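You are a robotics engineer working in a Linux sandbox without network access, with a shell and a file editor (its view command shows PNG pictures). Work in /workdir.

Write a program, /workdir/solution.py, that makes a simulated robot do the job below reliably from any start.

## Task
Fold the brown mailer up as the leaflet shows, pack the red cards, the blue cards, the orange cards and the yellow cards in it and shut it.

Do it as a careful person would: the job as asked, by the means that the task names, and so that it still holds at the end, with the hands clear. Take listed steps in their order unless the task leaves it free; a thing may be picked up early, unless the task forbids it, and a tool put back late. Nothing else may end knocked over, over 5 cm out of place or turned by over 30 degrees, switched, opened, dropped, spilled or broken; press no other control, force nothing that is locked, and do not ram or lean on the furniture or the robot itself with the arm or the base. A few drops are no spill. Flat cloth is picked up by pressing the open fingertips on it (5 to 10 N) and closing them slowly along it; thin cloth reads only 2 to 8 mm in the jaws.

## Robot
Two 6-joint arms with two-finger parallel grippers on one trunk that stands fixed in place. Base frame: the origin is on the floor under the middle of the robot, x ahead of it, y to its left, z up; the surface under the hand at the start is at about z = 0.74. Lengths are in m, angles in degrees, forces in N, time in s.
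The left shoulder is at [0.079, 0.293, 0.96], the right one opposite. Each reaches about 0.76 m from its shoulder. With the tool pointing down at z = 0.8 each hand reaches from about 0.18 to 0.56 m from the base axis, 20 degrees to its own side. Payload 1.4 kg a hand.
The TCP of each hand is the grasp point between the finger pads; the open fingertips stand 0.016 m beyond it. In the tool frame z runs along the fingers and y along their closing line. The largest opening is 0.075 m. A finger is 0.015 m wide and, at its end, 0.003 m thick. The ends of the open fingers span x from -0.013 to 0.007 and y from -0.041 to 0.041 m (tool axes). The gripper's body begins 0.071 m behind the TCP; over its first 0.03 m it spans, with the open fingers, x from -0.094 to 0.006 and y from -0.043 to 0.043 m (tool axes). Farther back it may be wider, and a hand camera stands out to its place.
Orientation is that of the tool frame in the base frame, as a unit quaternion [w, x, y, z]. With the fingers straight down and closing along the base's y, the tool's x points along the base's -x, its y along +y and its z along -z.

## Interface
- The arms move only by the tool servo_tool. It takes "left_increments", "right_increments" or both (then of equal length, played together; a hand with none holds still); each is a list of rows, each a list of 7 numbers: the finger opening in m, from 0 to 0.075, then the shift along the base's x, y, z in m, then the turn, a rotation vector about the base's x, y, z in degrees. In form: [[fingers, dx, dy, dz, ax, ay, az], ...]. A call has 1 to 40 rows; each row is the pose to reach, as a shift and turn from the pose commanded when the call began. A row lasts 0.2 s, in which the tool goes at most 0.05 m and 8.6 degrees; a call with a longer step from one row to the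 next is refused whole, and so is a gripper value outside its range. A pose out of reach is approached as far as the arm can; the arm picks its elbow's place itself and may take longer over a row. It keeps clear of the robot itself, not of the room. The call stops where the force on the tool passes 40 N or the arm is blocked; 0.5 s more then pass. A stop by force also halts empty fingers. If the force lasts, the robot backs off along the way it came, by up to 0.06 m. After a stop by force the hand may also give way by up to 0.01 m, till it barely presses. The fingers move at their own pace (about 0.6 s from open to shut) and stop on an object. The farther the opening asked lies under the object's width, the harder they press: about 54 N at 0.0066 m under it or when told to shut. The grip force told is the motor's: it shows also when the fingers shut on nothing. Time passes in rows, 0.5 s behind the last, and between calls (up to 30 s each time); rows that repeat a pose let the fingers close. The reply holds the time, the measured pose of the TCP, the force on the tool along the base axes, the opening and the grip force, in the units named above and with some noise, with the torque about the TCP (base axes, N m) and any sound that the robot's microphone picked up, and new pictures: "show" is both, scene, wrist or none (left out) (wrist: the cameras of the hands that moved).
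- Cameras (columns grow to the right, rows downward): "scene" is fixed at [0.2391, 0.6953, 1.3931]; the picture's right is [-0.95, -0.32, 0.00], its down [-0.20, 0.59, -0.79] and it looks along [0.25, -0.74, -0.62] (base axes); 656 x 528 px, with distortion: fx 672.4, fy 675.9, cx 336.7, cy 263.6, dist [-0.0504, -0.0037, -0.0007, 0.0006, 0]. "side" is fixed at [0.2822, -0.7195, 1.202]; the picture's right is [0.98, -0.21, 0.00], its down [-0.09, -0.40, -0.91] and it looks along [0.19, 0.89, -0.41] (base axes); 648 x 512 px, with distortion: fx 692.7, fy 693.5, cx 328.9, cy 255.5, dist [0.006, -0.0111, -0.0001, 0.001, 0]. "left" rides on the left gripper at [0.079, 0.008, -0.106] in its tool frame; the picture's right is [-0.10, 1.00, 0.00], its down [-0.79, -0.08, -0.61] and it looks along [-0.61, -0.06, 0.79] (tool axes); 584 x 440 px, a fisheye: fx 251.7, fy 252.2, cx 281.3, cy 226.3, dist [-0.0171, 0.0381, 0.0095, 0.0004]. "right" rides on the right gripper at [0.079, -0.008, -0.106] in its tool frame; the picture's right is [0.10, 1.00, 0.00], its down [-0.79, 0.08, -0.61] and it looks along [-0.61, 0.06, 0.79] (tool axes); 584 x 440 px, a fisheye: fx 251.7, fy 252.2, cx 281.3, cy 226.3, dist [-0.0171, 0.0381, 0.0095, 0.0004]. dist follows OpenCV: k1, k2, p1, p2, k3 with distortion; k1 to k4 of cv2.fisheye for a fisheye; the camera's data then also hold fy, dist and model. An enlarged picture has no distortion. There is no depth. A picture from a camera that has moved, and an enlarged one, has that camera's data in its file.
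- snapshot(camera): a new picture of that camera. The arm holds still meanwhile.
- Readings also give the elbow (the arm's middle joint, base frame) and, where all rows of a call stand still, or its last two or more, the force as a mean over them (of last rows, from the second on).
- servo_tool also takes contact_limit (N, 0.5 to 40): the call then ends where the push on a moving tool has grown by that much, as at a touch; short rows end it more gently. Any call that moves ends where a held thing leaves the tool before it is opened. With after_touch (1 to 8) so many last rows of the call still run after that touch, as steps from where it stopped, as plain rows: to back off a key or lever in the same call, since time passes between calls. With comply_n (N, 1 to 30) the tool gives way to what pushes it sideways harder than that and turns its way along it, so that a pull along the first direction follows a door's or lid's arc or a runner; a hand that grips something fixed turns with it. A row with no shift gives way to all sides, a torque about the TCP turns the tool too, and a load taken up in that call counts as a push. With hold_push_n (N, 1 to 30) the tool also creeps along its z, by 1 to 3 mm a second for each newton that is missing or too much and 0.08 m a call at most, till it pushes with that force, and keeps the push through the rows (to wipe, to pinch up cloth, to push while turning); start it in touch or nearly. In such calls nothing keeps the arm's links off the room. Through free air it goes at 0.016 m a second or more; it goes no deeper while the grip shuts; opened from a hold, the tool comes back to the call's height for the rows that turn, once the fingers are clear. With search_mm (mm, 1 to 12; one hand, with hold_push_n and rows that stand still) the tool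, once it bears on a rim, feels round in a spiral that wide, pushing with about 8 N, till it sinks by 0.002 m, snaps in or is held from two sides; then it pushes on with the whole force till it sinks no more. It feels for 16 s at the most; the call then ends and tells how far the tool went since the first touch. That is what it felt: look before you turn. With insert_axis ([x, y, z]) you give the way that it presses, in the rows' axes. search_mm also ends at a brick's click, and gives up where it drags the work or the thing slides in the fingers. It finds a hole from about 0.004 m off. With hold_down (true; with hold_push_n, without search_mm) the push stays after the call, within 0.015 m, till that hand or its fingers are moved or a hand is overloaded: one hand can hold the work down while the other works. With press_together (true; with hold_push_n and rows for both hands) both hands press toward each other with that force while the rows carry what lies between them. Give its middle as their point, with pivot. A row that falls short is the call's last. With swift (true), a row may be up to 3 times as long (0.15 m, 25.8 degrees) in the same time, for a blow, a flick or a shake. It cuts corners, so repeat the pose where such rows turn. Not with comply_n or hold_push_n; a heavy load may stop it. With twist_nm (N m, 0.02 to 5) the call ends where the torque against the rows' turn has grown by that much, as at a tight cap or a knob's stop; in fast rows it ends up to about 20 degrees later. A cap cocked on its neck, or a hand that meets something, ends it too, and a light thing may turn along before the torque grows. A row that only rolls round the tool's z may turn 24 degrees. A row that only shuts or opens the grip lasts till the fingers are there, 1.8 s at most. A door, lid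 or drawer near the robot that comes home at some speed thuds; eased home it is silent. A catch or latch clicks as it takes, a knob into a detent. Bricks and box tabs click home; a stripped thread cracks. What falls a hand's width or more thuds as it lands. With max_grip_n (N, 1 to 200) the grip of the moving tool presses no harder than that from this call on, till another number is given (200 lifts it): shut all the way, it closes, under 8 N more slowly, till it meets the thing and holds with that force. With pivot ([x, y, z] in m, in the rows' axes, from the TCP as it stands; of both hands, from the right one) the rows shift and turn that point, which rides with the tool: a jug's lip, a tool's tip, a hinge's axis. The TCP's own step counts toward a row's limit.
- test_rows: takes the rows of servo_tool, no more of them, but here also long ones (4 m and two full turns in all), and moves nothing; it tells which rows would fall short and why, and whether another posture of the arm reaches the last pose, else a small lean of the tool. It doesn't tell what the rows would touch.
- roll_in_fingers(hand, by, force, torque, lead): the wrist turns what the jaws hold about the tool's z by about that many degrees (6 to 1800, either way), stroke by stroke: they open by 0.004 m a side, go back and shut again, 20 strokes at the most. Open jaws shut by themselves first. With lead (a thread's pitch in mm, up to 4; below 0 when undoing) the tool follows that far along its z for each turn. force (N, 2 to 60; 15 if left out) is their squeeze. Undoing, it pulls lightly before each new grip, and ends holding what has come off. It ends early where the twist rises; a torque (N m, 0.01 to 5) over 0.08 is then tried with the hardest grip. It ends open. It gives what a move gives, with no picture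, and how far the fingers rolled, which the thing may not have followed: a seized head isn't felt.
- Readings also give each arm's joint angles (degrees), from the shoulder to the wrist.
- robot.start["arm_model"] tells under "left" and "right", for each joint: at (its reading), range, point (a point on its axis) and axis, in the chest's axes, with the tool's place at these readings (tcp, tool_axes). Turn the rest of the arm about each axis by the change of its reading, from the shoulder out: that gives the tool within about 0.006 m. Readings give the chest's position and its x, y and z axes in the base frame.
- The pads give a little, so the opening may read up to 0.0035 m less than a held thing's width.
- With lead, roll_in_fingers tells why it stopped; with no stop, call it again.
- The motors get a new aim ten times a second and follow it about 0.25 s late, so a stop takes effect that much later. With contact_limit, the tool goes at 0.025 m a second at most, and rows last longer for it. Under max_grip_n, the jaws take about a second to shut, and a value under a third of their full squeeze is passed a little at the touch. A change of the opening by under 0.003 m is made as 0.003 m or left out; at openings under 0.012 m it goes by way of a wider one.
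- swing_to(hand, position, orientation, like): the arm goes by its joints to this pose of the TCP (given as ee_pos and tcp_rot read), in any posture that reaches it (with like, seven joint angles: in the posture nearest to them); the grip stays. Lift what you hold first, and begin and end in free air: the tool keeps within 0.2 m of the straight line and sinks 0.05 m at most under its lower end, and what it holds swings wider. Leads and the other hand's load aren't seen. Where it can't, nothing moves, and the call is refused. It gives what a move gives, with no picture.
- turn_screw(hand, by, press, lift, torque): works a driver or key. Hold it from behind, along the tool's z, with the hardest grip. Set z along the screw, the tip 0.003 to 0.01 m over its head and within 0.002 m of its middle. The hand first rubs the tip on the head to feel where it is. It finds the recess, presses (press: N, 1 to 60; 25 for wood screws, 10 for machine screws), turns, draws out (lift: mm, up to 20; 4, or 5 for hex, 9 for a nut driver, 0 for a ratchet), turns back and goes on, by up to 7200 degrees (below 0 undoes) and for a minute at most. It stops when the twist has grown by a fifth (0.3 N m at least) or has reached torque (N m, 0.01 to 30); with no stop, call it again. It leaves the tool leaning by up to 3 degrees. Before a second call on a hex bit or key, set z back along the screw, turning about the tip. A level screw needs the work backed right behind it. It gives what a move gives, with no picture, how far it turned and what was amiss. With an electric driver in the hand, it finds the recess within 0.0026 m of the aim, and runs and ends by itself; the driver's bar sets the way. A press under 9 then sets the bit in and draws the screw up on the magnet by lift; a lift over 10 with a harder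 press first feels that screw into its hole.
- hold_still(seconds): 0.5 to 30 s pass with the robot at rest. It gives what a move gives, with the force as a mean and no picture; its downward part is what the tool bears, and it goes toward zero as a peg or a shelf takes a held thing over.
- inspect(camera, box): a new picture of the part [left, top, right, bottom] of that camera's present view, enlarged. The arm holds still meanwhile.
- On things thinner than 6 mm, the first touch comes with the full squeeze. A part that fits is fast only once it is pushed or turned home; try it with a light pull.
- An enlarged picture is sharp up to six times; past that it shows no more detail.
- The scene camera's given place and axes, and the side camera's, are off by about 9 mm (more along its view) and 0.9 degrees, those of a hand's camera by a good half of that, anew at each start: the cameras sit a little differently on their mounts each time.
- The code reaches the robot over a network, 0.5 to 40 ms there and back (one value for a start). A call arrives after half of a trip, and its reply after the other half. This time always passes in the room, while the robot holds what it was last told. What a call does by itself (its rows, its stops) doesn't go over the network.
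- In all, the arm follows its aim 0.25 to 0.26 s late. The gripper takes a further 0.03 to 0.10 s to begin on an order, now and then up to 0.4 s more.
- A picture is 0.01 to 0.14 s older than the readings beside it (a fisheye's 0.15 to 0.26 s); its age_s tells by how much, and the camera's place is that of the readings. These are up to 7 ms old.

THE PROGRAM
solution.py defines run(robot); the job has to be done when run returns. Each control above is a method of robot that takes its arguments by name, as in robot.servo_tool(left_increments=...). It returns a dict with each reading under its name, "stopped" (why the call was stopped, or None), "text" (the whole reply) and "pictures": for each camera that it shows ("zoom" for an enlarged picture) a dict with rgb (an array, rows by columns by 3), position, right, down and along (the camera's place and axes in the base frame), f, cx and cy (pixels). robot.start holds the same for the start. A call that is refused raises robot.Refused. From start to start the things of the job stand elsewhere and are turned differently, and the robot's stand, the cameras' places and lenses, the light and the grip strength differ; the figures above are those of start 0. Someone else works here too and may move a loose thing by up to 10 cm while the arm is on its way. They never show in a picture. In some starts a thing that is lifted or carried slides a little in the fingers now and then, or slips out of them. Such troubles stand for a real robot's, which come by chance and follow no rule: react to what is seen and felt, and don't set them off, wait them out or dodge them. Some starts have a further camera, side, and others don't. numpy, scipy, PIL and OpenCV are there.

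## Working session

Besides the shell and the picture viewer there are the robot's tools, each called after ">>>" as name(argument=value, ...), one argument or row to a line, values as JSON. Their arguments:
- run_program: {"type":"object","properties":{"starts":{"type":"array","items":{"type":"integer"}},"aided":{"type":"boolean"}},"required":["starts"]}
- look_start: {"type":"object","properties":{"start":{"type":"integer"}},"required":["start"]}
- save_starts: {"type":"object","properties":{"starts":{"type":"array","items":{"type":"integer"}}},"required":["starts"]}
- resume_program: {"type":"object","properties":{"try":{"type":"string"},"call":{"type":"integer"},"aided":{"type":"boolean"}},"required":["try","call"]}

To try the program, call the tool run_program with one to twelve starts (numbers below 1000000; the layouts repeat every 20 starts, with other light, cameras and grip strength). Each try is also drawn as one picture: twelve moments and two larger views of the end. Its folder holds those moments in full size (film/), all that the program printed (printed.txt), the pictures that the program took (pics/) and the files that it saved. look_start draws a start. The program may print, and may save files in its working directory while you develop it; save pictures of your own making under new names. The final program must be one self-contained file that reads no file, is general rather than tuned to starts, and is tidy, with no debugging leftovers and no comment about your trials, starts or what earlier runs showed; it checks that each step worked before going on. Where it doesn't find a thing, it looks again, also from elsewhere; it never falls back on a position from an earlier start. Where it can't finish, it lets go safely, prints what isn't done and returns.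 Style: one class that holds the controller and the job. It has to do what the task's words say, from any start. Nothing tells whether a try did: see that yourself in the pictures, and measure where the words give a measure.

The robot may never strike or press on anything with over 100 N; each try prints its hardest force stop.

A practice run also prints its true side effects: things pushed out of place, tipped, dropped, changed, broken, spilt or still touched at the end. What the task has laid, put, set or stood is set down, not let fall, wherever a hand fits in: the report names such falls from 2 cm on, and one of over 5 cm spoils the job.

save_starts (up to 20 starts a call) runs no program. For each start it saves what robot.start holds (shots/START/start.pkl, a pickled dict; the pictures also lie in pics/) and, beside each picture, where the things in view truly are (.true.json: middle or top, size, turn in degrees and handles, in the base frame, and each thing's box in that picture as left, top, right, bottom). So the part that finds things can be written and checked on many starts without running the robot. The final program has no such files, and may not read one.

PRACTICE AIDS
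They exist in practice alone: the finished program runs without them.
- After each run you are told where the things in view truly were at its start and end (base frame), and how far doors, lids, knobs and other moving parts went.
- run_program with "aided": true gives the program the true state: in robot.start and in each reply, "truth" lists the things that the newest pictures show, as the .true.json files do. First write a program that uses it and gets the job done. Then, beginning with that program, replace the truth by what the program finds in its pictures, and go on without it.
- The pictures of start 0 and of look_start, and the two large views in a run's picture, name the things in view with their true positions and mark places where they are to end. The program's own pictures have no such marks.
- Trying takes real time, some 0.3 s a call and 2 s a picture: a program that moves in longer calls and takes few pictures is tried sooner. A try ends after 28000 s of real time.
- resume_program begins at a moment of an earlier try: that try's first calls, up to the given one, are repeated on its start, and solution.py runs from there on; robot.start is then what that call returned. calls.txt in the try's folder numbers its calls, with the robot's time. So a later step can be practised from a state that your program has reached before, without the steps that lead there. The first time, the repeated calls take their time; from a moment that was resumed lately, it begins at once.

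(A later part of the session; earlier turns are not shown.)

>>> run_program(
  starts=[51,52,57,58,59,61,54,46,48,50,55,42],
  aided=true,
)

```text
start 51: the program ran to its end; ended at 1508 s after 881 calls; force stops 0; side effects: none; picture: runs/098_start51/film.png
truly, at the start (base frame, m): brown mailer middle [0.397, 0.07, 0.741], turned -78.0 degrees; red cards middle [0.483, 0.324, 0.749], turned 120.0 degrees; brown mailer inside top [0.401, 0.071, 0.743], turned -78.0 degrees; blue cards middle [0.544, -0.142, 0.749], turned -18.0 degrees; orange cards middle [0.629, 0.314, 0.749], turned -76.0 degrees; yellow cards middle [0.688, -0.086, 0.749], turned 73.0 degrees; brown mailer left inner wall middle [0.357, 0.253, 0.741], turned to 0.0 degrees (shut 90.0, open 0.0); brown mailer left wall top middle [0.363, 0.222, 0.741], turned to 0.0 degrees (shut 90.0, open 0.0); brown mailer left outer wall middle [0.37, 0.19, 0.741], turned to 0.0 degrees (shut 90.0, open 0.0); brown mailer left front ear middle [0.282, 0.166, 0.741], turned to -0.0 degrees (shut 90.0, open 0.0); brown mailer left back ear middle [0.461, 0.206, 0.741], turned to 0.0 degrees (shut 90.0, open 0.0); pink ticket roll middle [0.338, -0.333, 0.755], turned -65.0 degrees; pink ticket roll middle [0.41, -0.332, 0.755], turned -15.0 degrees; brown mailer front wall middle [0.306, 0.05, 0.741], turned to 0.0 degrees (shut 90.0, open 0.0); brown mailer back wall middle [0.488, 0.091, 0.741], turned to -0.0 degrees (shut 90.0, open 0.0); pink ticket roll middle [0.472, -0.288, 0.755], turned 10.0 degrees
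truly, at the end (base frame, m): brown mailer middle [0.407, 0.075, 0.741], turned -113.0 degrees; red cards middle [0.448, 0.096, 0.752], turned -22.0 degrees; brown mailer inside top [0.411, 0.074, 0.743], turned -113.0 degrees; blue cards middle [0.427, 0.029, 0.752], turned -22.0 degrees; orange cards middle [0.394, 0.117, 0.752], turned 156.0 degrees; yellow cards middle [0.373, 0.051, 0.752], turned 159.0 degrees; brown mailer left wall top middle [0.442, 0.159, 0.8], turned to 82.7 degrees (shut 90.0, open 0.0); brown mailer right wall top middle [0.372, -0.008, 0.799], turned to 93.4 degrees (shut 90.0, open 0.0); brown mailer left front ear middle [0.409, 0.172, 0.77], turned to 89.6 degrees (shut 90.0, open 0.0); brown mailer right back ear middle [0.405, -0.021, 0.769], turned to 89.6 degrees (shut 90.0, open 0.0); brown mailer left lid wing middle [0.438, 0.151, 0.776], turned to 90.0 degrees (shut 90.0, open 0.0); brown mailer left outer wall middle [0.443, 0.162, 0.771], turned to 89.6 degrees (shut 90.0, open 0.0); brown mailer right outer wall middle [0.371, -0.011, 0.771], turned to 89.5 degrees (shut 90.0, open 0.0); brown mailer left inner wall middle [0.44, 0.155, 0.772], turned to 96.6 degrees (shut 90.0, open 0.0); brown mailer right lid wing middle [0.376, 0.001, 0.776], turned to 94.5 degrees (shut 90.0, open 0.0); brown mailer right inner wall middle [0.374, -0.004, 0.771], turned to 85.9 degrees (shut 90.0, open 0.0)
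truly, parts that move: brown mailer left inner wall turns from 90 (shut) to 0 (open) degrees: 0 at the start, -0.1 to 99.6 on the way, 96.6 at the end; brown mailer left wall top turns from 90 (shut) to 0 (open) degrees: 0 at the start, 0 to 98.3 on the way, 82.7 at the end; brown mailer left outer wall turns from 90 (shut) to 0 (open) degrees: 0 at the start, -0.1 to 90 on the way, 89.6 at the end; brown mailer left front ear turns from 90 (shut) to 0 (open) degrees: -0 at the start, -18 to 163.1 on the way, 89.6 at the end; brown mailer left back ear turns from 90 (shut) to 0 (open) degrees: 0 at the start, -9.3 to 145.5 on the way, 89.6 at the end; brown mailer front wall turns from 90 (shut) to 0 (open) degrees: 0 at the start, 0 to 142.6 on the way, 89.5 at the end; brown mailer back wall turns from 90 (shut) to 0 (open) degrees: -0 at the start, -0.1 to 139.2 on the way, 90.7 at the end; brown mailer right front ear turns from 90 (shut) to 0 (open) degrees: -0 at the start, -18 to 152.1 on the way, 89.6 at the end
END call 881 t 1502

start 52: the program ran to its end; ended at 1663 s after 1018 calls; force stops 0; side effects: none; picture: runs/098_start52/film.png
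truly, at the start (base frame, m): brown mailer middle [0.414, 0.023, 0.741], turned -80.0 degrees; red cards middle [0.701, 0.286, 0.749], turned -153.0 degrees; brown mailer inside top [0.418, 0.024, 0.743], turned -80.0 degrees; blue cards middle [0.578, -0.15, 0.749], turned -139.0 degrees; orange cards middle [0.571, 0.296, 0.749], turned 47.0 degrees; yellow cards middle [0.674, -0.137, 0.749], turned 44.0 degrees; pink ticket roll middle [0.338, -0.333, 0.755], turned -65.0 degrees; pink ticket roll middle [0.41, -0.332, 0.755], turned -15.0 degrees; brown mailer left inner wall middle [0.383, 0.207, 0.741], turned to 0.0 degrees (shut 90.0, open 0.0); brown mailer left wall top middle [0.388, 0.176, 0.741], turned to 0.0 degrees (shut 90.0, open 0.0); brown mailer left front ear middle [0.304, 0.125, 0.741], turned to -0.0 degrees (shut 90.0, open 0.0); brown mailer left outer wall middle [0.394, 0.144, 0.741], turned to 0.0 degrees (shut 90.0, open 0.0); pink ticket roll middle [0.334, -0.26, 0.755], turned -90.0 degrees; pink ticket roll middle [0.472, -0.288, 0.755], turned 10.0 degrees; pink ticket roll middle [0.406, -0.258, 0.755], turned -40.0 degrees; brown mailer left back ear middle [0.485, 0.156, 0.741], turned to 0.0 degrees (shut 90.0, open 0.0)
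truly, at the end (base frame, m): brown mailer middle [0.398, 0.09, 0.741], turned -108.0 degrees; red cards middle [0.439, 0.113, 0.752], turned 161.0 degrees; brown mailer inside top [0.401, 0.089, 0.743], turned -108.0 degrees; blue cards middle [0.419, 0.047, 0.752], turned -18.0 degrees; orange cards middle [0.38, 0.131, 0.752], turned -19.0 degrees; yellow cards middle [0.362, 0.063, 0.752], turned 162.0 degrees; brown mailer right wall top middle [0.369, 0.005, 0.8], turned to 80.3 degrees (shut 90.0, open 0.0); brown mailer left wall top middle [0.426, 0.176, 0.799], turned to 91.2 degrees (shut 90.0, open 0.0); brown mailer left front ear middle [0.392, 0.187, 0.77], turned to 89.6 degrees (shut 90.0, open 0.0); brown mailer right back ear middle [0.402, -0.006, 0.769], turned to 89.6 degrees (shut 90.0, open 0.0); brown mailer right outer wall middle [0.368, 0.002, 0.771], turned to 89.6 degrees (shut 90.0, open 0.0); brown mailer right lid wing middle [0.372, 0.013, 0.776], turned to 92.0 degrees (shut 90.0, open 0.0); brown mailer right inner wall middle [0.37, 0.008, 0.772], turned to 98.9 degrees (shut 90.0, open 0.0); brown mailer left outer wall middle [0.427, 0.179, 0.771], turned to 89.5 degrees (shut 90.0, open 0.0); brown mailer left lid wing middle [0.424, 0.168, 0.776], turned to 89.9 degrees (shut 90.0, open 0.0); brown mailer left inner wall middle [0.425, 0.172, 0.771], turned to 88.1 degrees (shut 90.0, open 0.0)
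truly, parts that move: brown mailer left inner wall turns from 90 (shut) to 0 (open) degrees: 0 at the start, 0 to 108.6 on the way, 88.1 at the end; brown mailer left wall top turns from 90 (shut) to 0 (open) degrees: 0 at the start, 0 to 98.2 on the way, 91.2 at the end; brown mailer left front ear turns from 90 (shut) to 0 (open) degrees: -0 at the start, -11.2 to 133 on the way, 89.6 at the end; brown mailer left outer wall turns from 90 (shut) to 0 (open) degrees: 0 at the start, -0.1 to 90.4 on the way, 89.5 at the end; brown mailer left back ear turns from 90 (shut) to 0 (open) degrees: 0 at the start, -4 to 153.2 on the way, 89.6 at the end; brown mailer right front ear turns from 90 (shut) to 0 (open) degrees: -0 at the start, -11.2 to 131.7 on the way, 89.6 at the end; brown mailer right inner wall turns from 90 (shut) to 0 (open) degrees: 0 at the start, 0 to 121.4 on the way, 98.9 at the end; brown mailer left lid wing turns from 90 (shut) to 0 (open) degrees: 0 at the start, 0 to 156.8 on the way, 89.9 at the end
END call 1018 t 1658

start 57: the program ran to its end; ended at 1420 s after 875 calls; force stops 0; side effects: none; picture: runs/098_start57/film.png
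truly, at the start (base frame, m): brown mailer middle [0.419, 0.044, 0.741], turned -65.0 degrees; red cards middle [0.534, 0.315, 0.749], turned -97.0 degrees; brown mailer inside top [0.422, 0.046, 0.743], turned -65.0 degrees; blue cards middle [0.6, -0.123, 0.749], turned -173.0 degrees; orange cards middle [0.699, 0.31, 0.749], turned 88.0 degrees; yellow cards middle [0.72, -0.112, 0.749], turned 175.0 degrees; pink ticket roll middle [0.338, -0.333, 0.755], turned -65.0 degrees; pink ticket roll middle [0.41, -0.332, 0.755], turned -15.0 degrees; pink ticket roll middle [0.334, -0.26, 0.755], turned -90.0 degrees; pink ticket roll middle [0.406, -0.258, 0.755], turned -40.0 degrees; pink ticket roll middle [0.472, -0.288, 0.755], turned 10.0 degrees; brown mailer left inner wall middle [0.341, 0.214, 0.741], turned to 0.0 degrees (shut 90.0, open 0.0); peg stand middle [0.597, -0.29, 0.767], turned -90.0 degrees; brown mailer right front ear middle [0.385, -0.102, 0.741], turned to -0.0 degrees (shut 90.0, open 0.0); brown mailer left wall top middle [0.354, 0.185, 0.741], turned to 0.0 degrees (shut 90.0, open 0.0); brown mailer right inner wall middle [0.497, -0.125, 0.741], turned to 0.0 degrees (shut 90.0, open 0.0)
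truly, at the end (base frame, m): brown mailer middle [0.402, 0.076, 0.741], turned -91.0 degrees; red cards middle [0.434, 0.109, 0.752], turned 177.0 degrees; brown mailer inside top [0.406, 0.076, 0.743], turned -91.0 degrees; blue cards middle [0.434, 0.038, 0.752], turned 179.0 degrees; orange cards middle [0.376, 0.111, 0.752], turned -2.0 degrees; yellow cards middle [0.724, -0.111, 0.749], turned 175.0 degrees; pink ticket roll middle [0.334, -0.26, 0.755], turned -90.0 degrees; pink ticket roll middle [0.338, -0.333, 0.755], turned -65.0 degrees; pink ticket roll middle [0.406, -0.258, 0.755], turned -40.0 degrees; pink ticket roll middle [0.41, -0.332, 0.755], turned -15.0 degrees; brown mailer left wall top middle [0.404, 0.166, 0.8], turned to 84.2 degrees (shut 90.0, open 0.0); brown mailer left front ear middle [0.368, 0.167, 0.77], turned to 89.6 degrees (shut 90.0, open 0.0); brown mailer left outer wall middle [0.404, 0.169, 0.771], turned to 89.5 degrees (shut 90.0, open 0.0); brown mailer left inner wall middle [0.404, 0.162, 0.772], turned to 95.1 degrees (shut 90.0, open 0.0); pink ticket roll middle [0.472, -0.288, 0.755], turned 10.0 degrees; brown mailer left back ear middle [0.439, 0.165, 0.77], turned to 89.6 degrees (shut 90.0, open 0.0)
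truly, parts that move: brown mailer left inner wall turns from 90 (shut) to 0 (open) degrees: 0 at the start, -0.1 to 97.4 on the way, 95.1 at the end; brown mailer right front ear turns from 90 (shut) to 0 (open) degrees: -0 at the start, -27.7 to 154.5 on the way, 89.6 at the end; brown mailer left wall top turns from 90 (shut) to 0 (open) degrees: 0 at the start, 0 to 98.2 on the way, 84.2 at the end; brown mailer right inner wall turns from 90 (shut) to 0 (open) degrees: 0 at the start, -0.1 to 110.1 on the way, 85.7 at the end; brown mailer left outer wall turns from 90 (shut) to 0 (open) degrees: 0 at the start, -0.1 to 89.8 on the way, 89.5 at the end; brown mailer left back ear turns from 90 (shut) to 0 (open) degrees: 0 at the start, -9.4 to 150.4 on the way, 89.6 at the end; brown mailer left front ear turns from 90 (shut) to 0 (open) degrees: -0 at the start, -27.7 to 152.6 on the way, 89.6 at the end; brown mailer left lid wing turns from 90 (shut) to 0 (open) degrees: 0 at the start, 0 to 156.4 on the way, 89.9 at the end
SETBACK 875 j.pack_all() the yellow cards are not in the mailer
END call 875 t 1420

start 58: the program ran to its end; ended at 114 s after 80 calls; force stops 1, the hardest at 40 N; side effects: none; picture: runs/098_start58/film.png
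truly, at the start (base frame, m): brown mailer middle [0.359, -0.143, 0.741], turned -91.0 degrees; red cards middle [0.512, 0.086, 0.749], turned 16.0 degrees; brown mailer inside top [0.363, -0.143, 0.743], turned -91.0 degrees; blue cards middle [0.488, -0.334, 0.749], turned -45.0 degrees; orange cards middle [0.655, 0.003, 0.749], turned 72.0 degrees; yellow cards middle [0.632, -0.323, 0.749], turned 176.0 degrees; brown mailer right outer wall middle [0.358, -0.266, 0.741], turned to 0.0 degrees (shut 90.0, open 0.0); brown mailer right front ear middle [0.266, -0.261, 0.741], turned to -0.0 degrees (shut 90.0, open 0.0); brown mailer right wall top middle [0.358, -0.298, 0.741], turned to 0.0 degrees (shut 90.0, open 0.0); brown mailer front wall middle [0.266, -0.142, 0.741], turned to 0.0 degrees (shut 90.0, open 0.0); brown mailer right inner wall middle [0.357, -0.33, 0.741], turned to 0.0 degrees (shut 90.0, open 0.0); brown mailer right back ear middle [0.45, -0.263, 0.741], turned to 0.0 degrees (shut 90.0, open 0.0); brown mailer back wall middle [0.452, -0.144, 0.741], turned to -0.0 degrees (shut 90.0, open 0.0); brown mailer left outer wall middle [0.36, -0.021, 0.741], turned to 0.0 degrees (shut 90.0, open 0.0); brown mailer left front ear middle [0.268, -0.024, 0.741], turned to -0.0 degrees (shut 90.0, open 0.0); brown mailer right lid wing middle [0.544, -0.248, 0.741], turned to 0.0 degrees (shut 90.0, open 0.0)
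truly, at the end (base frame, m): brown mailer middle [0.359, -0.143, 0.741], turned -91.0 degrees; red cards middle [0.512, 0.086, 0.749], turned 16.0 degrees; brown mailer inside top [0.363, -0.143, 0.743], turned -91.0 degrees; blue cards middle [0.488, -0.334, 0.749], turned -45.0 degrees; orange cards middle [0.656, 0.002, 0.749], turned 72.0 degrees; yellow cards middle [0.632, -0.323, 0.749], turned 176.0 degrees; brown mailer left lid wing middle [0.546, -0.042, 0.741], turned to 0.0 degrees (shut 90.0, open 0.0); brown mailer right inner wall middle [0.357, -0.33, 0.741], turned to 0.0 degrees (shut 90.0, open 0.0); brown mailer right wall top middle [0.358, -0.298, 0.741], turned to 0.0 degrees (shut 90.0, open 0.0); brown mailer right outer wall middle [0.358, -0.266, 0.741], turned to 0.0 degrees (shut 90.0, open 0.0); pink ticket roll middle [0.356, -0.458, 0.755], turned -40.0 degrees; brown mailer right front ear middle [0.266, -0.261, 0.741], turned to -0.0 degrees (shut 90.0, open 0.0); brown mailer tuck flap middle [0.631, -0.146, 0.741], turned to -0.0 degrees (shut 90.0, open 0.0); brown mailer left back ear middle [0.452, -0.026, 0.741], turned to 0.0 degrees (shut 90.0, open 0.0); pink ticket roll middle [0.284, -0.46, 0.755], turned -90.0 degrees; brown mailer lid middle [0.543, -0.145, 0.741], turned to -0.0 degrees (shut 90.0, open 0.0)
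truly, parts that move: brown mailer right outer wall turns from 90 (shut) to 0 (open) degrees: 0 at the start, 0 to 0 on the way, 0 at the end; brown mailer right front ear turns from 90 (shut) to 0 (open) degrees: -0 at the start, -0 to -0 on the way, -0 at the end; brown mailer right wall top turns from 90 (shut) to 0 (open) degrees: 0 at the start, 0 to 0 on the way, 0 at the end; brown mailer front wall turns from 90 (shut) to 0 (open) degrees: 0 at the start, 0 to 0 on the way, 0 at the end; brown mailer right inner wall turns from 90 (shut) to 0 (open) degrees: 0 at the start, 0 to 0 on the way, 0 at the end; brown mailer right back ear turns from 90 (shut) to 0 (open) degrees: 0 at the start, 0 to 0 on the way, 0 at the end; brown mailer back wall turns from 90 (shut) to 0 (open) degrees: -0 at the start, -0 to -0 on the way, -0 at the end; brown mailer left outer wall turns from 90 (shut) to 0 (open) degrees: 0 at the start, 0 to 0 on the way, 0 at the end
SETBACK 80 j.arrange() stopped in row 10 (left hand): the force on the tool passed its limit at 40 N (the readings are from after the stop); the commanded pose is now the measured one
END call 80 t 114

start 59: the program ran to its end; ended at 1502 s after 890 calls; force stops 0; side effects: none; picture: runs/098_start59/film.png
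truly, at the start (base frame, m): brown mailer middle [0.326, 0.06, 0.741], turned -113.0 degrees; red cards middle [0.569, 0.188, 0.749], turned -108.0 degrees; brown mailer inside top [0.33, 0.059, 0.743], turned -113.0 degrees; blue cards middle [0.342, -0.214, 0.749], turned -77.0 degrees; orange cards middle [0.705, 0.225, 0.749], turned -75.0 degrees; yellow cards middle [0.568, -0.185, 0.749], turned -153.0 degrees; brown mailer right back ear middle [0.364, -0.085, 0.741], turned to 0.0 degrees (shut 90.0, open 0.0); brown mailer right lid wing middle [0.456, -0.109, 0.741], turned to 0.0 degrees (shut 90.0, open 0.0); brown mailer right inner wall middle [0.252, -0.111, 0.741], turned to 0.0 degrees (shut 90.0, open 0.0); brown mailer right wall top middle [0.265, -0.082, 0.741], turned to 0.0 degrees (shut 90.0, open 0.0); pink ticket roll middle [0.306, -0.308, 0.755], turned -40.0 degrees; brown mailer right outer wall middle [0.278, -0.052, 0.741], turned to 0.0 degrees (shut 90.0, open 0.0); pink ticket roll middle [0.372, -0.338, 0.755], turned 10.0 degrees; pink ticket roll middle [0.234, -0.31, 0.755], turned -90.0 degrees; brown mailer back wall middle [0.412, 0.023, 0.741], turned to -0.0 degrees (shut 90.0, open 0.0); brown mailer lid middle [0.496, -0.013, 0.741], turned to -0.0 degrees (shut 90.0, open 0.0)
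truly, at the end (base frame, m): brown mailer middle [0.402, 0.048, 0.741], turned -111.0 degrees; red cards middle [0.445, 0.069, 0.752], turned 158.0 degrees; brown mailer inside top [0.405, 0.047, 0.743], turned -111.0 degrees; blue cards middle [0.42, 0.004, 0.752], turned -21.0 degrees; orange cards middle [0.389, 0.092, 0.752], turned 159.0 degrees; yellow cards middle [0.362, 0.023, 0.752], turned -21.0 degrees; brown mailer right wall top middle [0.369, -0.036, 0.799], turned to 93.4 degrees (shut 90.0, open 0.0); brown mailer left wall top middle [0.434, 0.132, 0.799], turned to 92.9 degrees (shut 90.0, open 0.0); brown mailer left front ear middle [0.401, 0.145, 0.77], turned to 89.6 degrees (shut 90.0, open 0.0); brown mailer right back ear middle [0.402, -0.048, 0.769], turned to 89.6 degrees (shut 90.0, open 0.0); brown mailer right outer wall middle [0.368, -0.039, 0.771], turned to 89.5 degrees (shut 90.0, open 0.0); brown mailer right lid wing middle [0.372, -0.026, 0.776], turned to 94.9 degrees (shut 90.0, open 0.0); brown mailer right inner wall middle [0.37, -0.032, 0.771], turned to 85.9 degrees (shut 90.0, open 0.0); brown mailer left outer wall middle [0.435, 0.136, 0.771], turned to 89.5 degrees (shut 90.0, open 0.0); brown mailer left lid wing middle [0.431, 0.125, 0.776], turned to 89.9 degrees (shut 90.0, open 0.0); brown mailer left inner wall middle [0.433, 0.129, 0.771], turned to 86.4 degrees (shut 90.0, open 0.0)
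truly, parts that move: brown mailer right back ear turns from 90 (shut) to 0 (open) degrees: 0 at the start, -5.8 to 153 on the way, 89.6 at the end; brown mailer right lid wing turns from 90 (shut) to 0 (open) degrees: 0 at the start, 0 to 159.5 on the way, 94.9 at the end; brown mailer right inner wall turns from 90 (shut) to 0 (open) degrees: 0 at the start, 0 to 109.7 on the way, 85.9 at the end; brown mailer right wall top turns from 90 (shut) to 0 (open) degrees: 0 at the start, 0 to 97.4 on the way, 93.4 at the end; brown mailer right outer wall turns from 90 (shut) to 0 (open) degrees: 0 at the start, -0.1 to 89.9 on the way, 89.5 at the end; brown mailer back wall turns from 90 (shut) to 0 (open) degrees: -0 at the start, -0.1 to 137.5 on the way, 90.9 at the end; brown mailer lid turns from 90 (shut) to 0 (open) degrees: -0 at the start, -124.7 to 91.2 on the way, 91.1 at the end; brown mailer left front ear turns from 90 (shut) to 0 (open) degrees: -0 at the start, -20.5 to 147.1 on the way, 89.6 at the end
END call 890 t 1501

start 61: the program ran to its end; ended at 1424 s after 854 calls; force stops 0; side effects: none; picture: runs/098_start61/film.png
truly, at the start (base frame, m): brown mailer middle [0.238, -0.001, 0.741], turned -107.0 degrees; red cards middle [0.454, 0.152, 0.749], turned 26.0 degrees; brown mailer inside top [0.242, -0.002, 0.743], turned -107.0 degrees; blue cards middle [0.455, -0.247, 0.749], turned -8.0 degrees; orange cards middle [0.562, 0.211, 0.749], turned 115.0 degrees; yellow cards middle [0.541, -0.224, 0.749], turned 65.0 degrees; pink ticket roll middle [0.26, -0.432, 0.755], turned -15.0 degrees; pink ticket roll middle [0.188, -0.433, 0.755], turned -65.0 degrees; pink ticket roll middle [0.322, -0.388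, 0.755], turned 10.0 degrees; pink ticket roll middle [0.256, -0.358, 0.755], turned -40.0 degrees; pink ticket roll middle [0.184, -0.36, 0.755], turned -90.0 degrees; peg stand middle [0.447, -0.39, 0.767], turned -90.0 degrees; brown mailer right inner wall middle [0.184, -0.18, 0.741], turned to 0.0 degrees (shut 90.0, open 0.0); brown mailer left inner wall middle [0.291, 0.178, 0.741], turned to 0.0 degrees (shut 90.0, open 0.0); brown mailer right wall top middle [0.193, -0.149, 0.741], turned to 0.0 degrees (shut 90.0, open 0.0); brown mailer right back ear middle [0.292, -0.141, 0.741], turned to 0.0 degrees (shut 90.0, open 0.0)
truly, at the end (base frame, m): brown mailer middle [0.404, -0.01, 0.741], turned -112.0 degrees; red cards middle [0.449, 0.011, 0.752], turned -21.0 degrees; brown mailer inside top [0.408, -0.012, 0.743], turned -112.0 degrees; blue cards middle [0.421, -0.051, 0.752], turned -21.0 degrees; orange cards middle [0.394, 0.034, 0.752], turned -22.0 degrees; yellow cards middle [0.366, -0.034, 0.752], turned 159.0 degrees; brown mailer right wall top middle [0.371, -0.094, 0.799], turned to 91.9 degrees (shut 90.0, open 0.0); brown mailer left wall top middle [0.437, 0.073, 0.799], turned to 90.7 degrees (shut 90.0, open 0.0); brown mailer left front ear middle [0.404, 0.086, 0.77], turned to 89.6 degrees (shut 90.0, open 0.0); brown mailer right back ear middle [0.404, -0.107, 0.769], turned to 89.6 degrees (shut 90.0, open 0.0); brown mailer right outer wall middle [0.37, -0.097, 0.771], turned to 89.5 degrees (shut 90.0, open 0.0); brown mailer right lid wing middle [0.374, -0.086, 0.776], turned to 93.0 degrees (shut 90.0, open 0.0); brown mailer right inner wall middle [0.373, -0.091, 0.771], turned to 87.3 degrees (shut 90.0, open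 0.0); brown mailer left outer wall middle [0.439, 0.077, 0.771], turned to 89.5 degrees (shut 90.0, open 0.0); brown mailer left lid wing middle [0.434, 0.066, 0.776], turned to 90.4 degrees (shut 90.0, open 0.0); brown mailer left inner wall middle [0.436, 0.07, 0.771], turned to 88.6 degrees (shut 90.0, open 0.0)
truly, parts that move: brown mailer right inner wall turns from 90 (shut) to 0 (open) degrees: 0 at the start, 0 to 110.4 on the way, 87.3 at the end; brown mailer left inner wall turns from 90 (shut) to 0 (open) degrees: 0 at the start, 0 to 107.4 on the way, 88.6 at the end; brown mailer right wall top turns from 90 (shut) to 0 (open) degrees: 0 at the start, 0 to 97.4 on the way, 91.9 at the end; brown mailer right back ear turns from 90 (shut) to 0 (open) degrees: 0 at the start, -7.4 to 154.3 on the way, 89.6 at the end; brown mailer left wall top turns from 90 (shut) to 0 (open) degrees: 0 at the start, 0 to 98.3 on the way, 90.7 at the end; brown mailer right lid wing turns from 90 (shut) to 0 (open) degrees: 0 at the start, 0 to 156.2 on the way, 93 at the end; brown mailer left outer wall turns from 90 (shut) to 0 (open) degrees: 0 at the start, -0.1 to 90.3 on the way, 89.5 at the end; brown mailer left back ear turns from 90 (shut) to 0 (open) degrees: 0 at the start, -7.4 to 153.7 on the way, 89.6 at the end
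END call 854 t 1423

start 54: the program ran to its end; ended at 1500 s after 915 calls; force stops 1, the hardest at 40 N; side effects: none; picture: runs/098_start54/film.png
truly, at the start (base frame, m): brown mailer middle [0.387, -0.012, 0.741], turned -91.0 degrees; red cards middle [0.493, 0.213, 0.749], turned 0.0 degrees; brown mailer inside top [0.391, -0.012, 0.743], turned -91.0 degrees; blue cards middle [0.595, -0.2, 0.749], turned 2.0 degrees; orange cards middle [0.585, 0.191, 0.749], turned 10.0 degrees; yellow cards middle [0.673, -0.243, 0.749], turned -17.0 degrees; pink ticket roll middle [0.288, -0.433, 0.755], turned -65.0 degrees; pink ticket roll middle [0.36, -0.432, 0.755], turned -15.0 degrees; pink ticket roll middle [0.284, -0.36, 0.755], turned -90.0 degrees; pink ticket roll middle [0.356, -0.358, 0.755], turned -40.0 degrees; pink ticket roll middle [0.422, -0.388, 0.755], turned 10.0 degrees; peg stand middle [0.547, -0.39, 0.767], turned -90.0 degrees; brown mailer right inner wall middle [0.384, -0.198, 0.741], turned to 0.0 degrees (shut 90.0, open 0.0); brown mailer left inner wall middle [0.391, 0.175, 0.741], turned to 0.0 degrees (shut 90.0, open 0.0); brown mailer right wall top middle [0.385, -0.167, 0.741], turned to 0.0 degrees (shut 90.0, open 0.0); brown mailer left wall top middle [0.39, 0.143, 0.741], turned to 0.0 degrees (shut 90.0, open 0.0)
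truly, at the end (base frame, m): brown mailer middle [0.414, -0.009, 0.741], turned -112.0 degrees; red cards middle [0.456, 0.013, 0.752], turned -21.0 degrees; brown mailer inside top [0.418, -0.01, 0.743], turned -112.0 degrees; blue cards middle [0.434, -0.052, 0.752], turned -21.0 degrees; orange cards middle [0.403, 0.034, 0.752], turned -21.0 degrees; yellow cards middle [0.378, -0.033, 0.752], turned 159.0 degrees; brown mailer right wall top middle [0.381, -0.093, 0.8], turned to 90.1 degrees (shut 90.0, open 0.0); brown mailer left wall top middle [0.447, 0.075, 0.799], turned to 91.2 degrees (shut 90.0, open 0.0); brown mailer right back ear middle [0.413, -0.105, 0.769], turned to 89.6 degrees (shut 90.0, open 0.0); brown mailer left front ear middle [0.414, 0.088, 0.77], turned to 89.6 degrees (shut 90.0, open 0.0); brown mailer right outer wall middle [0.38, -0.096, 0.771], turned to 89.5 degrees (shut 90.0, open 0.0); brown mailer right lid wing middle [0.384, -0.084, 0.776], turned to 92.7 degrees (shut 90.0, open 0.0); brown mailer right inner wall middle [0.382, -0.089, 0.771], turned to 89.2 degrees (shut 90.0, open 0.0); brown mailer left outer wall middle [0.449, 0.078, 0.771], turned to 89.5 degrees (shut 90.0, open 0.0); brown mailer left lid wing middle [0.444, 0.068, 0.776], turned to 89.7 degrees (shut 90.0, open 0.0); brown mailer left inner wall middle [0.446, 0.072, 0.771], turned to 88.1 degrees (shut 90.0, open 0.0)
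truly, parts that move: brown mailer right inner wall turns from 90 (shut) to 0 (open) degrees: 0 at the start, 0 to 110.1 on the way, 89.2 at the end; brown mailer left inner wall turns from 90 (shut) to 0 (open) degrees: 0 at the start, -0.1 to 110.6 on the way, 88.1 at the end; brown mailer right wall top turns from 90 (shut) to 0 (open) degrees: 0 at the start, 0 to 95.1 on the way, 90.1 at the end; brown mailer left wall top turns from 90 (shut) to 0 (open) degrees: 0 at the start, 0 to 98.2 on the way, 91.2 at the end; brown mailer left front ear turns from 90 (shut) to 0 (open) degrees: -0 at the start, -20.2 to 145.3 on the way, 89.6 at the end; brown mailer left outer wall turns from 90 (shut) to 0 (open) degrees: 0 at the start, -0.1 to 90 on the way, 89.5 at the end; brown mailer left back ear turns from 90 (shut) to 0 (open) degrees: 0 at the start, -5.5 to 149.5 on the way, 89.6 at the end; brown mailer left lid wing turns from 90 (shut) to 0 (open) degrees: 0 at the start, 0 to 157.1 on the way, 89.7 at the end
END call 915 t 1498

start 46: the program ran to its end; ended at 1446 s after 857 calls; force stops 0; side effects: none; picture: runs/098_start46/film.png
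truly, at the start (base frame, m): brown mailer middle [0.275, 0.029, 0.741], turned -93.0 degrees; red cards middle [0.435, 0.255, 0.749], turned -2.0 degrees; brown mailer inside top [0.279, 0.029, 0.743], turned -93.0 degrees; blue cards middle [0.39, -0.21, 0.749], turned 102.0 degrees; orange cards middle [0.548, 0.232, 0.749], turned -80.0 degrees; yellow cards middle [0.532, -0.204, 0.749], turned 90.0 degrees; brown mailer left back ear middle [0.373, 0.142, 0.741], turned to 0.0 degrees (shut 90.0, open 0.0); brown mailer left wall top middle [0.283, 0.184, 0.741], turned to 0.0 degrees (shut 90.0, open 0.0); brown mailer left inner wall middle [0.285, 0.216, 0.741], turned to 0.0 degrees (shut 90.0, open 0.0); brown mailer left outer wall middle [0.282, 0.152, 0.741], turned to 0.0 degrees (shut 90.0, open 0.0); pink ticket roll middle [0.26, -0.382, 0.755], turned -15.0 degrees; pink ticket roll middle [0.188, -0.383, 0.755], turned -65.0 degrees; brown mailer left lid wing middle [0.466, 0.122, 0.741], turned to 0.0 degrees (shut 90.0, open 0.0); pink ticket roll middle [0.322, -0.338, 0.755], turned 10.0 degrees; brown mailer back wall middle [0.368, 0.024, 0.741], turned to -0.0 degrees (shut 90.0, open 0.0); brown mailer left front ear middle [0.19, 0.153, 0.741], turned to -0.0 degrees (shut 90.0, open 0.0)
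truly, at the end (base frame, m): brown mailer middle [0.401, 0.041, 0.741], turned -111.0 degrees; red cards middle [0.444, 0.063, 0.752], turned -21.0 degrees; brown mailer inside top [0.405, 0.04, 0.743], turned -111.0 degrees; blue cards middle [0.419, -0.001, 0.752], turned 160.0 degrees; orange cards middle [0.386, 0.083, 0.752], turned 160.0 degrees; yellow cards middle [0.363, 0.016, 0.752], turned 160.0 degrees; brown mailer right wall top middle [0.369, -0.043, 0.799], turned to 93.6 degrees (shut 90.0, open 0.0); brown mailer left wall top middle [0.433, 0.126, 0.799], turned to 91.5 degrees (shut 90.0, open 0.0); brown mailer right back ear middle [0.402, -0.055, 0.769], turned to 89.6 degrees (shut 90.0, open 0.0); brown mailer left front ear middle [0.399, 0.138, 0.77], turned to 89.6 degrees (shut 90.0, open 0.0); brown mailer right outer wall middle [0.368, -0.046, 0.771], turned to 89.5 degrees (shut 90.0, open 0.0); brown mailer right lid wing middle [0.372, -0.034, 0.776], turned to 94.3 degrees (shut 90.0, open 0.0); brown mailer right inner wall middle [0.37, -0.04, 0.771], turned to 85.7 degrees (shut 90.0, open 0.0); brown mailer left outer wall middle [0.434, 0.129, 0.771], turned to 89.5 degrees (shut 90.0, open 0.0); brown mailer left lid wing middle [0.43, 0.118, 0.776], turned to 89.9 degrees (shut 90.0, open 0.0); brown mailer left inner wall middle [0.431, 0.122, 0.771], turned to 87.8 degrees (shut 90.0, open 0.0)
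truly, parts that move: brown mailer left back ear turns from 90 (shut) to 0 (open) degrees: 0 at the start, -6.9 to 148.9 on the way, 89.6 at the end; brown mailer left wall top turns from 90 (shut) to 0 (open) degrees: 0 at the start, 0 to 98.3 on the way, 91.5 at the end; brown mailer left inner wall turns from 90 (shut) to 0 (open) degrees: 0 at the start, 0 to 109.4 on the way, 87.8 at the end; brown mailer left outer wall turns from 90 (shut) to 0 (open) degrees: 0 at the start, -0.1 to 90.1 on the way, 89.5 at the end; brown mailer left lid wing turns from 90 (shut) to 0 (open) degrees: 0 at the start, 0 to 158.2 on the way, 89.9 at the end; brown mailer back wall turns from 90 (shut) to 0 (open) degrees: -0 at the start, -0.1 to 138 on the way, 90.8 at the end; brown mailer left front ear turns from 90 (shut) to 0 (open) degrees: -0 at the start, -21.2 to 144 on the way, 89.6 at the end; brown mailer right inner wall turns from 90 (shut) to 0 (open) degrees: 0 at the start, -0.1 to 109.7 on the way, 85.7 at the end
END call 857 t 1444

start 48: the program ran to its end; ended at 1449 s after 854 calls; force stops 0; side effects: none; picture: runs/098_start48/film.png
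truly, at the start (base frame, m): brown mailer middle [0.303, 0.028, 0.741], turned -94.0 degrees; red cards middle [0.372, 0.279, 0.749], turned 81.0 degrees; brown mailer inside top [0.307, 0.028, 0.743], turned -94.0 degrees; blue cards middle [0.43, -0.209, 0.749], turned -3.0 degrees; orange cards middle [0.527, 0.233, 0.749], turned 88.0 degrees; yellow cards middle [0.503, -0.177, 0.749], turned -23.0 degrees; brown mailer left outer wall middle [0.313, 0.15, 0.741], turned to 0.0 degrees (shut 90.0, open 0.0); brown mailer left wall top middle [0.316, 0.182, 0.741], turned to 0.0 degrees (shut 90.0, open 0.0); pink ticket roll middle [0.26, -0.382, 0.755], turned -15.0 degrees; brown mailer left inner wall middle [0.318, 0.214, 0.741], turned to 0.0 degrees (shut 90.0, open 0.0); brown mailer left front ear middle [0.221, 0.153, 0.741], turned to -0.0 degrees (shut 90.0, open 0.0); brown mailer left back ear middle [0.404, 0.139, 0.741], turned to 0.0 degrees (shut 90.0, open 0.0); pink ticket roll middle [0.322, -0.338, 0.755], turned 10.0 degrees; brown mailer front wall middle [0.211, 0.035, 0.741], turned to 0.0 degrees (shut 90.0, open 0.0); pink ticket roll middle [0.188, -0.383, 0.755], turned -65.0 degrees; brown mailer back wall middle [0.396, 0.021, 0.741], turned to -0.0 degrees (shut 90.0, open 0.0)
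truly, at the end (base frame, m): brown mailer middle [0.388, 0.044, 0.741], turned -112.0 degrees; red cards middle [0.432, 0.066, 0.752], turned -21.0 degrees; brown mailer inside top [0.391, 0.042, 0.743], turned -112.0 degrees; blue cards middle [0.404, -0.008, 0.752], turned -23.0 degrees; orange cards middle [0.375, 0.087, 0.752], turned -21.0 degrees; yellow cards middle [0.351, 0.02, 0.752], turned -22.0 degrees; brown mailer right wall top middle [0.354, -0.04, 0.799], turned to 93.5 degrees (shut 90.0, open 0.0); brown mailer left wall top middle [0.421, 0.127, 0.799], turned to 93.0 degrees (shut 90.0, open 0.0); brown mailer left front ear middle [0.388, 0.141, 0.77], turned to 89.6 degrees (shut 90.0, open 0.0); brown mailer right back ear middle [0.387, -0.053, 0.769], turned to 89.6 degrees (shut 90.0, open 0.0); brown mailer right outer wall middle [0.353, -0.043, 0.771], turned to 89.5 degrees (shut 90.0, open 0.0); brown mailer right lid wing middle [0.358, -0.03, 0.776], turned to 96.1 degrees (shut 90.0, open 0.0); brown mailer right inner wall middle [0.356, -0.037, 0.771], turned to 85.8 degrees (shut 90.0, open 0.0); brown mailer left outer wall middle [0.422, 0.131, 0.771], turned to 89.5 degrees (shut 90.0, open 0.0); brown mailer left lid wing middle [0.418, 0.12, 0.776], turned to 89.7 degrees (shut 90.0, open 0.0); brown mailer left inner wall middle [0.42, 0.124, 0.771], turned to 86.2 degrees (shut 90.0, open 0.0)
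truly, parts that move: brown mailer left outer wall turns from 90 (shut) to 0 (open) degrees: 0 at the start, -0.1 to 90.4 on the way, 89.5 at the end; brown mailer left wall top turns from 90 (shut) to 0 (open) degrees: 0 at the start, 0 to 98 on the way, 93 at the end; brown mailer left inner wall turns from 90 (shut) to 0 (open) degrees: 0 at the start, 0 to 107 on the way, 86.2 at the end; brown mailer left front ear turns from 90 (shut) to 0 (open) degrees: -0 at the start, -19.3 to 147.6 on the way, 89.6 at the end; brown mailer left back ear turns from 90 (shut) to 0 (open) degrees: 0 at the start, -7.7 to 148.3 on the way, 89.6 at the end; brown mailer front wall turns from 90 (shut) to 0 (open) degrees: 0 at the start, 0 to 143.1 on the way, 89.4 at the end; brown mailer back wall turns from 90 (shut) to 0 (open) degrees: -0 at the start, -0 to 138.4 on the way, 90.9 at the end; brown mailer right inner wall turns from 90 (shut) to 0 (open) degrees: 0 at the start, -0.1 to 109.7 on the way, 85.8 at the end
END call 854 t 1443

start 50: the program ran to its end; ended at 1466 s after 887 calls; force stops 0; side effects: none; picture: runs/098_start50/film.png
truly, at the start (base frame, m): brown mailer middle [0.265, 0.074, 0.741], turned -88.0 degrees; red cards middle [0.388, 0.308, 0.749], turned -22.0 degrees; brown mailer inside top [0.269, 0.075, 0.743], turned -88.0 degrees; blue cards middle [0.381, -0.149, 0.749], turned -12.0 degrees; orange cards middle [0.5, 0.298, 0.749], turned 39.0 degrees; yellow cards middle [0.553, -0.08, 0.749], turned -168.0 degrees; brown mailer right outer wall middle [0.27, -0.048, 0.741], turned to 0.0 degrees (shut 90.0, open 0.0); brown mailer right wall top middle [0.271, -0.08, 0.741], turned to 0.0 degrees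 (shut 90.0, open 0.0); brown mailer right front ear middle [0.178, -0.047, 0.741], turned to -0.0 degrees (shut 90.0, open 0.0); brown mailer right inner wall middle [0.272, -0.112, 0.741], turned to 0.0 degrees (shut 90.0, open 0.0); brown mailer right back ear middle [0.361, -0.041, 0.741], turned to 0.0 degrees (shut 90.0, open 0.0); brown mailer front wall middle [0.173, 0.071, 0.741], turned to 0.0 degrees (shut 90.0, open 0.0); brown mailer back wall middle [0.359, 0.078, 0.741], turned to -0.0 degrees (shut 90.0, open 0.0); brown mailer left wall top middle [0.26, 0.229, 0.741], turned to 0.0 degrees (shut 90.0, open 0.0); brown mailer left inner wall middle [0.259, 0.261, 0.741], turned to 0.0 degrees (shut 90.0, open 0.0); brown mailer left back ear middle [0.353, 0.196, 0.741], turned to 0.0 degrees (shut 90.0, open 0.0)
truly, at the end (base frame, m): brown mailer middle [0.394, 0.072, 0.741], turned -113.0 degrees; red cards middle [0.435, 0.089, 0.752], turned 157.0 degrees; brown mailer inside top [0.398, 0.071, 0.743], turned -113.0 degrees; blue cards middle [0.409, 0.025, 0.752], turned -22.0 degrees; orange cards middle [0.383, 0.116, 0.752], turned -22.0 degrees; yellow cards middle [0.357, 0.048, 0.752], turned -23.0 degrees; brown mailer right wall top middle [0.36, -0.011, 0.799], turned to 93.4 degrees (shut 90.0, open 0.0); brown mailer left wall top middle [0.429, 0.156, 0.799], turned to 91.7 degrees (shut 90.0, open 0.0); brown mailer left front ear middle [0.396, 0.169, 0.77], turned to 89.6 degrees (shut 90.0, open 0.0); brown mailer right back ear middle [0.392, -0.024, 0.769], turned to 89.6 degrees (shut 90.0, open 0.0); brown mailer right outer wall middle [0.358, -0.014, 0.771], turned to 89.5 degrees (shut 90.0, open 0.0); brown mailer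 right lid wing middle [0.363, -0.001, 0.776], turned to 96.1 degrees (shut 90.0, open 0.0); brown mailer right inner wall middle [0.361, -0.008, 0.771], turned to 85.9 degrees (shut 90.0, open 0.0); brown mailer left lid wing middle [0.425, 0.148, 0.776], turned to 89.5 degrees (shut 90.0, open 0.0); brown mailer left outer wall middle [0.43, 0.159, 0.771], turned to 89.5 degrees (shut 90.0, open 0.0); brown mailer left inner wall middle [0.427, 0.152, 0.771], turned to 87.6 degrees (shut 90.0, open 0.0)
truly, parts that move: brown mailer right outer wall turns from 90 (shut) to 0 (open) degrees: 0 at the start, -0.1 to 90 on the way, 89.5 at the end; brown mailer right wall top turns from 90 (shut) to 0 (open) degrees: 0 at the start, 0 to 96.2 on the way, 93.4 at the end; brown mailer right front ear turns from 90 (shut) to 0 (open) degrees: -0 at the start, -18.9 to 149.8 on the way, 89.6 at the end; brown mailer right inner wall turns from 90 (shut) to 0 (open) degrees: 0 at the start, 0 to 109.9 on the way, 85.9 at the end; brown mailer right back ear turns from 90 (shut) to 0 (open) degrees: 0 at the start, -6.4 to 152.2 on the way, 89.6 at the end; brown mailer front wall turns from 90 (shut) to 0 (open) degrees: 0 at the start, 0 to 143.2 on the way, 89.4 at the end; brown mailer back wall turns from 90 (shut) to 0 (open) degrees: -0 at the start, -0 to 137.8 on the way, 90.9 at the end; brown mailer left wall top turns from 90 (shut) to 0 (open) degrees: 0 at the start, 0 to 98.2 on the way, 91.7 at the end
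END call 887 t 1461

start 55: the program ran to its end; ended at 1422 s after 840 calls; force stops 0; side effects: none; picture: runs/098_start55/film.png
truly, at the start (base frame, m): brown mailer middle [0.242, 0.133, 0.741], turned -92.0 degrees; red cards middle [0.399, 0.29, 0.749], turned 0.0 degrees; brown mailer inside top [0.246, 0.133, 0.743], turned -92.0 degrees; blue cards middle [0.432, -0.102, 0.749], turned 28.0 degrees; orange cards middle [0.512, 0.303, 0.749], turned 155.0 degrees; yellow cards middle [0.576, -0.145, 0.749], turned -7.0 degrees; pink ticket roll middle [0.26, -0.332, 0.755], turned -15.0 degrees; pink ticket roll middle [0.322, -0.288, 0.755], turned 10.0 degrees; pink ticket roll middle [0.188, -0.333, 0.755], turned -65.0 degrees; brown mailer left back ear middle [0.338, 0.248, 0.741], turned to 0.0 degrees (shut 90.0, open 0.0); pink ticket roll middle [0.256, -0.258, 0.755], turned -40.0 degrees; brown mailer left outer wall middle [0.247, 0.256, 0.741], turned to 0.0 degrees (shut 90.0, open 0.0); brown mailer left wall top middle [0.248, 0.288, 0.741], turned to 0.0 degrees (shut 90.0, open 0.0); brown mailer back wall middle [0.335, 0.13, 0.741], turned to -0.0 degrees (shut 90.0, open 0.0); brown mailer left inner wall middle [0.249, 0.32, 0.741], turned to 0.0 degrees (shut 90.0, open 0.0); brown mailer left lid wing middle [0.432, 0.23, 0.741], turned to 0.0 degrees (shut 90.0, open 0.0)
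truly, at the end (base frame, m): brown mailer middle [0.388, 0.081, 0.741], turned -111.0 degrees; red cards middle [0.431, 0.103, 0.752], turned -21.0 degrees; brown mailer inside top [0.391, 0.079, 0.743], turned -111.0 degrees; blue cards middle [0.405, 0.037, 0.752], turned -21.0 degrees; orange cards middle [0.375, 0.122, 0.752], turned -21.0 degrees; yellow cards middle [0.349, 0.053, 0.752], turned -21.0 degrees; brown mailer left wall top middle [0.42, 0.165, 0.799], turned to 92.3 degrees (shut 90.0, open 0.0); brown mailer right wall top middle [0.355, -0.003, 0.799], turned to 93.5 degrees (shut 90.0, open 0.0); brown mailer left front ear middle [0.387, 0.178, 0.77], turned to 89.6 degrees (shut 90.0, open 0.0); brown mailer right back ear middle [0.388, -0.016, 0.769], turned to 89.6 degrees (shut 90.0, open 0.0); brown mailer left lid wing middle [0.417, 0.158, 0.776], turned to 89.9 degrees (shut 90.0, open 0.0); brown mailer left outer wall middle [0.421, 0.168, 0.771], turned to 89.5 degrees (shut 90.0, open 0.0); brown mailer right outer wall middle [0.354, -0.006, 0.771], turned to 89.5 degrees (shut 90.0, open 0.0); brown mailer left inner wall middle [0.419, 0.161, 0.771], turned to 87.0 degrees (shut 90.0, open 0.0); brown mailer right lid wing middle [0.358, 0.006, 0.776], turned to 93.9 degrees (shut 90.0, open 0.0); brown mailer right inner wall middle [0.356, 0.0, 0.771], turned to 85.8 degrees (shut 90.0, open 0.0)
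truly, parts that move: brown mailer left back ear turns from 90 (shut) to 0 (open) degrees: 0 at the start, -9.2 to 150.9 on the way, 89.6 at the end; brown mailer left outer wall turns from 90 (shut) to 0 (open) degrees: 0 at the start, -0.1 to 90.4 on the way, 89.5 at the end; brown mailer left wall top turns from 90 (shut) to 0 (open) degrees: 0 at the start, 0 to 98.9 on the way, 92.3 at the end; brown mailer back wall turns from 90 (shut) to 0 (open) degrees: -0 at the start, -0 to 139.2 on the way, 91 at the end; brown mailer left inner wall turns from 90 (shut) to 0 (open) degrees: 0 at the start, 0 to 106.6 on the way, 87 at the end; brown mailer left lid wing turns from 90 (shut) to 0 (open) degrees: 0 at the start, 0 to 159.1 on the way, 89.9 at the end; brown mailer lid turns from 90 (shut) to 0 (open) degrees: -0 at the start, -126.5 to 91.2 on the way, 91.1 at the end; brown mailer tuck flap turns from 90 (shut) to 0 (open) degrees: -0 at the start, -0 to 121.1 on the way, 88.4 at the end
END call 840 t 1421

start 42: the program ran to its end; ended at 1449 s after 841 calls; force stops 0; side effects: none; picture: runs/098_start42/film.png
truly, at the start (base frame, m): brown mailer middle [0.369, -0.036, 0.741], turned -103.0 degrees; red cards middle [0.499, 0.14, 0.749], turned 0.0 degrees; brown mailer inside top [0.373, -0.036, 0.743], turned -103.0 degrees; blue cards middle [0.459, -0.262, 0.749], turned 19.0 degrees; orange cards middle [0.571, 0.119, 0.749], turned -159.0 degrees; yellow cards middle [0.593, -0.269, 0.749], turned 106.0 degrees; brown mailer right inner wall middle [0.329, -0.218, 0.741], turned to 0.0 degrees (shut 90.0, open 0.0); brown mailer right wall top middle [0.335, -0.187, 0.741], turned to 0.0 degrees (shut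 90.0, open 0.0); brown mailer right outer wall middle [0.343, -0.155, 0.741], turned to 0.0 degrees (shut 90.0, open 0.0); brown mailer right front ear middle [0.254, -0.131, 0.741], turned to -0.0 degrees (shut 90.0, open 0.0); brown mailer right back ear middle [0.433, -0.171, 0.741], turned to 0.0 degrees (shut 90.0, open 0.0); pink ticket roll middle [0.356, -0.408, 0.755], turned -40.0 degrees; pink ticket roll middle [0.284, -0.41, 0.755], turned -90.0 degrees; brown mailer right lid wing middle [0.528, -0.177, 0.741], turned to 0.0 degrees (shut 90.0, open 0.0); pink ticket roll middle [0.422, -0.438, 0.755], turned 10.0 degrees; brown mailer front wall middle [0.279, -0.015, 0.741], turned to 0.0 degrees (shut 90.0, open 0.0)
truly, at the end (base frame, m): brown mailer middle [0.401, -0.05, 0.741], turned -112.0 degrees; red cards middle [0.445, -0.029, 0.752], turned -22.0 degrees; brown mailer inside top [0.404, -0.052, 0.743], turned -112.0 degrees; blue cards middle [0.419, -0.092, 0.752], turned -22.0 degrees; orange cards middle [0.389, -0.006, 0.752], turned 158.0 degrees; yellow cards middle [0.366, -0.074, 0.752], turned 158.0 degrees; brown mailer right wall top middle [0.367, -0.134, 0.8], turned to 90.4 degrees (shut 90.0, open 0.0); brown mailer left wall top middle [0.434, 0.033, 0.799], turned to 92.5 degrees (shut 90.0, open 0.0); brown mailer right back ear middle [0.4, -0.147, 0.769], turned to 89.6 degrees (shut 90.0, open 0.0); brown mailer left front ear middle [0.401, 0.047, 0.77], turned to 89.6 degrees (shut 90.0, open 0.0); brown mailer right outer wall middle [0.366, -0.137, 0.771], turned to 89.5 degrees (shut 90.0, open 0.0); brown mailer right lid wing middle [0.371, -0.125, 0.776], turned to 94.6 degrees (shut 90.0, open 0.0); brown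 mailer right inner wall middle [0.369, -0.131, 0.771], turned to 88.9 degrees (shut 90.0, open 0.0); brown mailer left outer wall middle [0.435, 0.037, 0.771], turned to 89.5 degrees (shut 90.0, open 0.0); brown mailer left lid wing middle [0.431, 0.026, 0.776], turned to 89.8 degrees (shut 90.0, open 0.0); brown mailer left inner wall middle [0.433, 0.03, 0.771], turned to 86.8 degrees (shut 90.0, open 0.0)
truly, parts that move: brown mailer right inner wall turns from 90 (shut) to 0 (open) degrees: 0 at the start, 0 to 110.3 on the way, 88.9 at the end; brown mailer right wall top turns from 90 (shut) to 0 (open) degrees: 0 at the start, 0 to 94.1 on the way, 90.4 at the end; brown mailer right outer wall turns from 90 (shut) to 0 (open) degrees: 0 at the start, -0.1 to 90 on the way, 89.5 at the end; brown mailer right front ear turns from 90 (shut) to 0 (open) degrees: -0 at the start, -12.5 to 153.5 on the way, 89.6 at the end; brown mailer right back ear turns from 90 (shut) to 0 (open) degrees: 0 at the start, -5.3 to 154.8 on the way, 89.6 at the end; brown mailer right lid wing turns from 90 (shut) to 0 (open) degrees: 0 at the start, 0 to 158.6 on the way, 94.6 at the end; brown mailer front wall turns from 90 (shut) to 0 (open) degrees: 0 at the start, 0 to 140.7 on the way, 89.4 at the end; brown mailer left front ear turns from 90 (shut) to 0 (open) degrees: -0 at the start, -12.5 to 149.5 on the way, 89.6 at the end
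END call 841 t 1447
```

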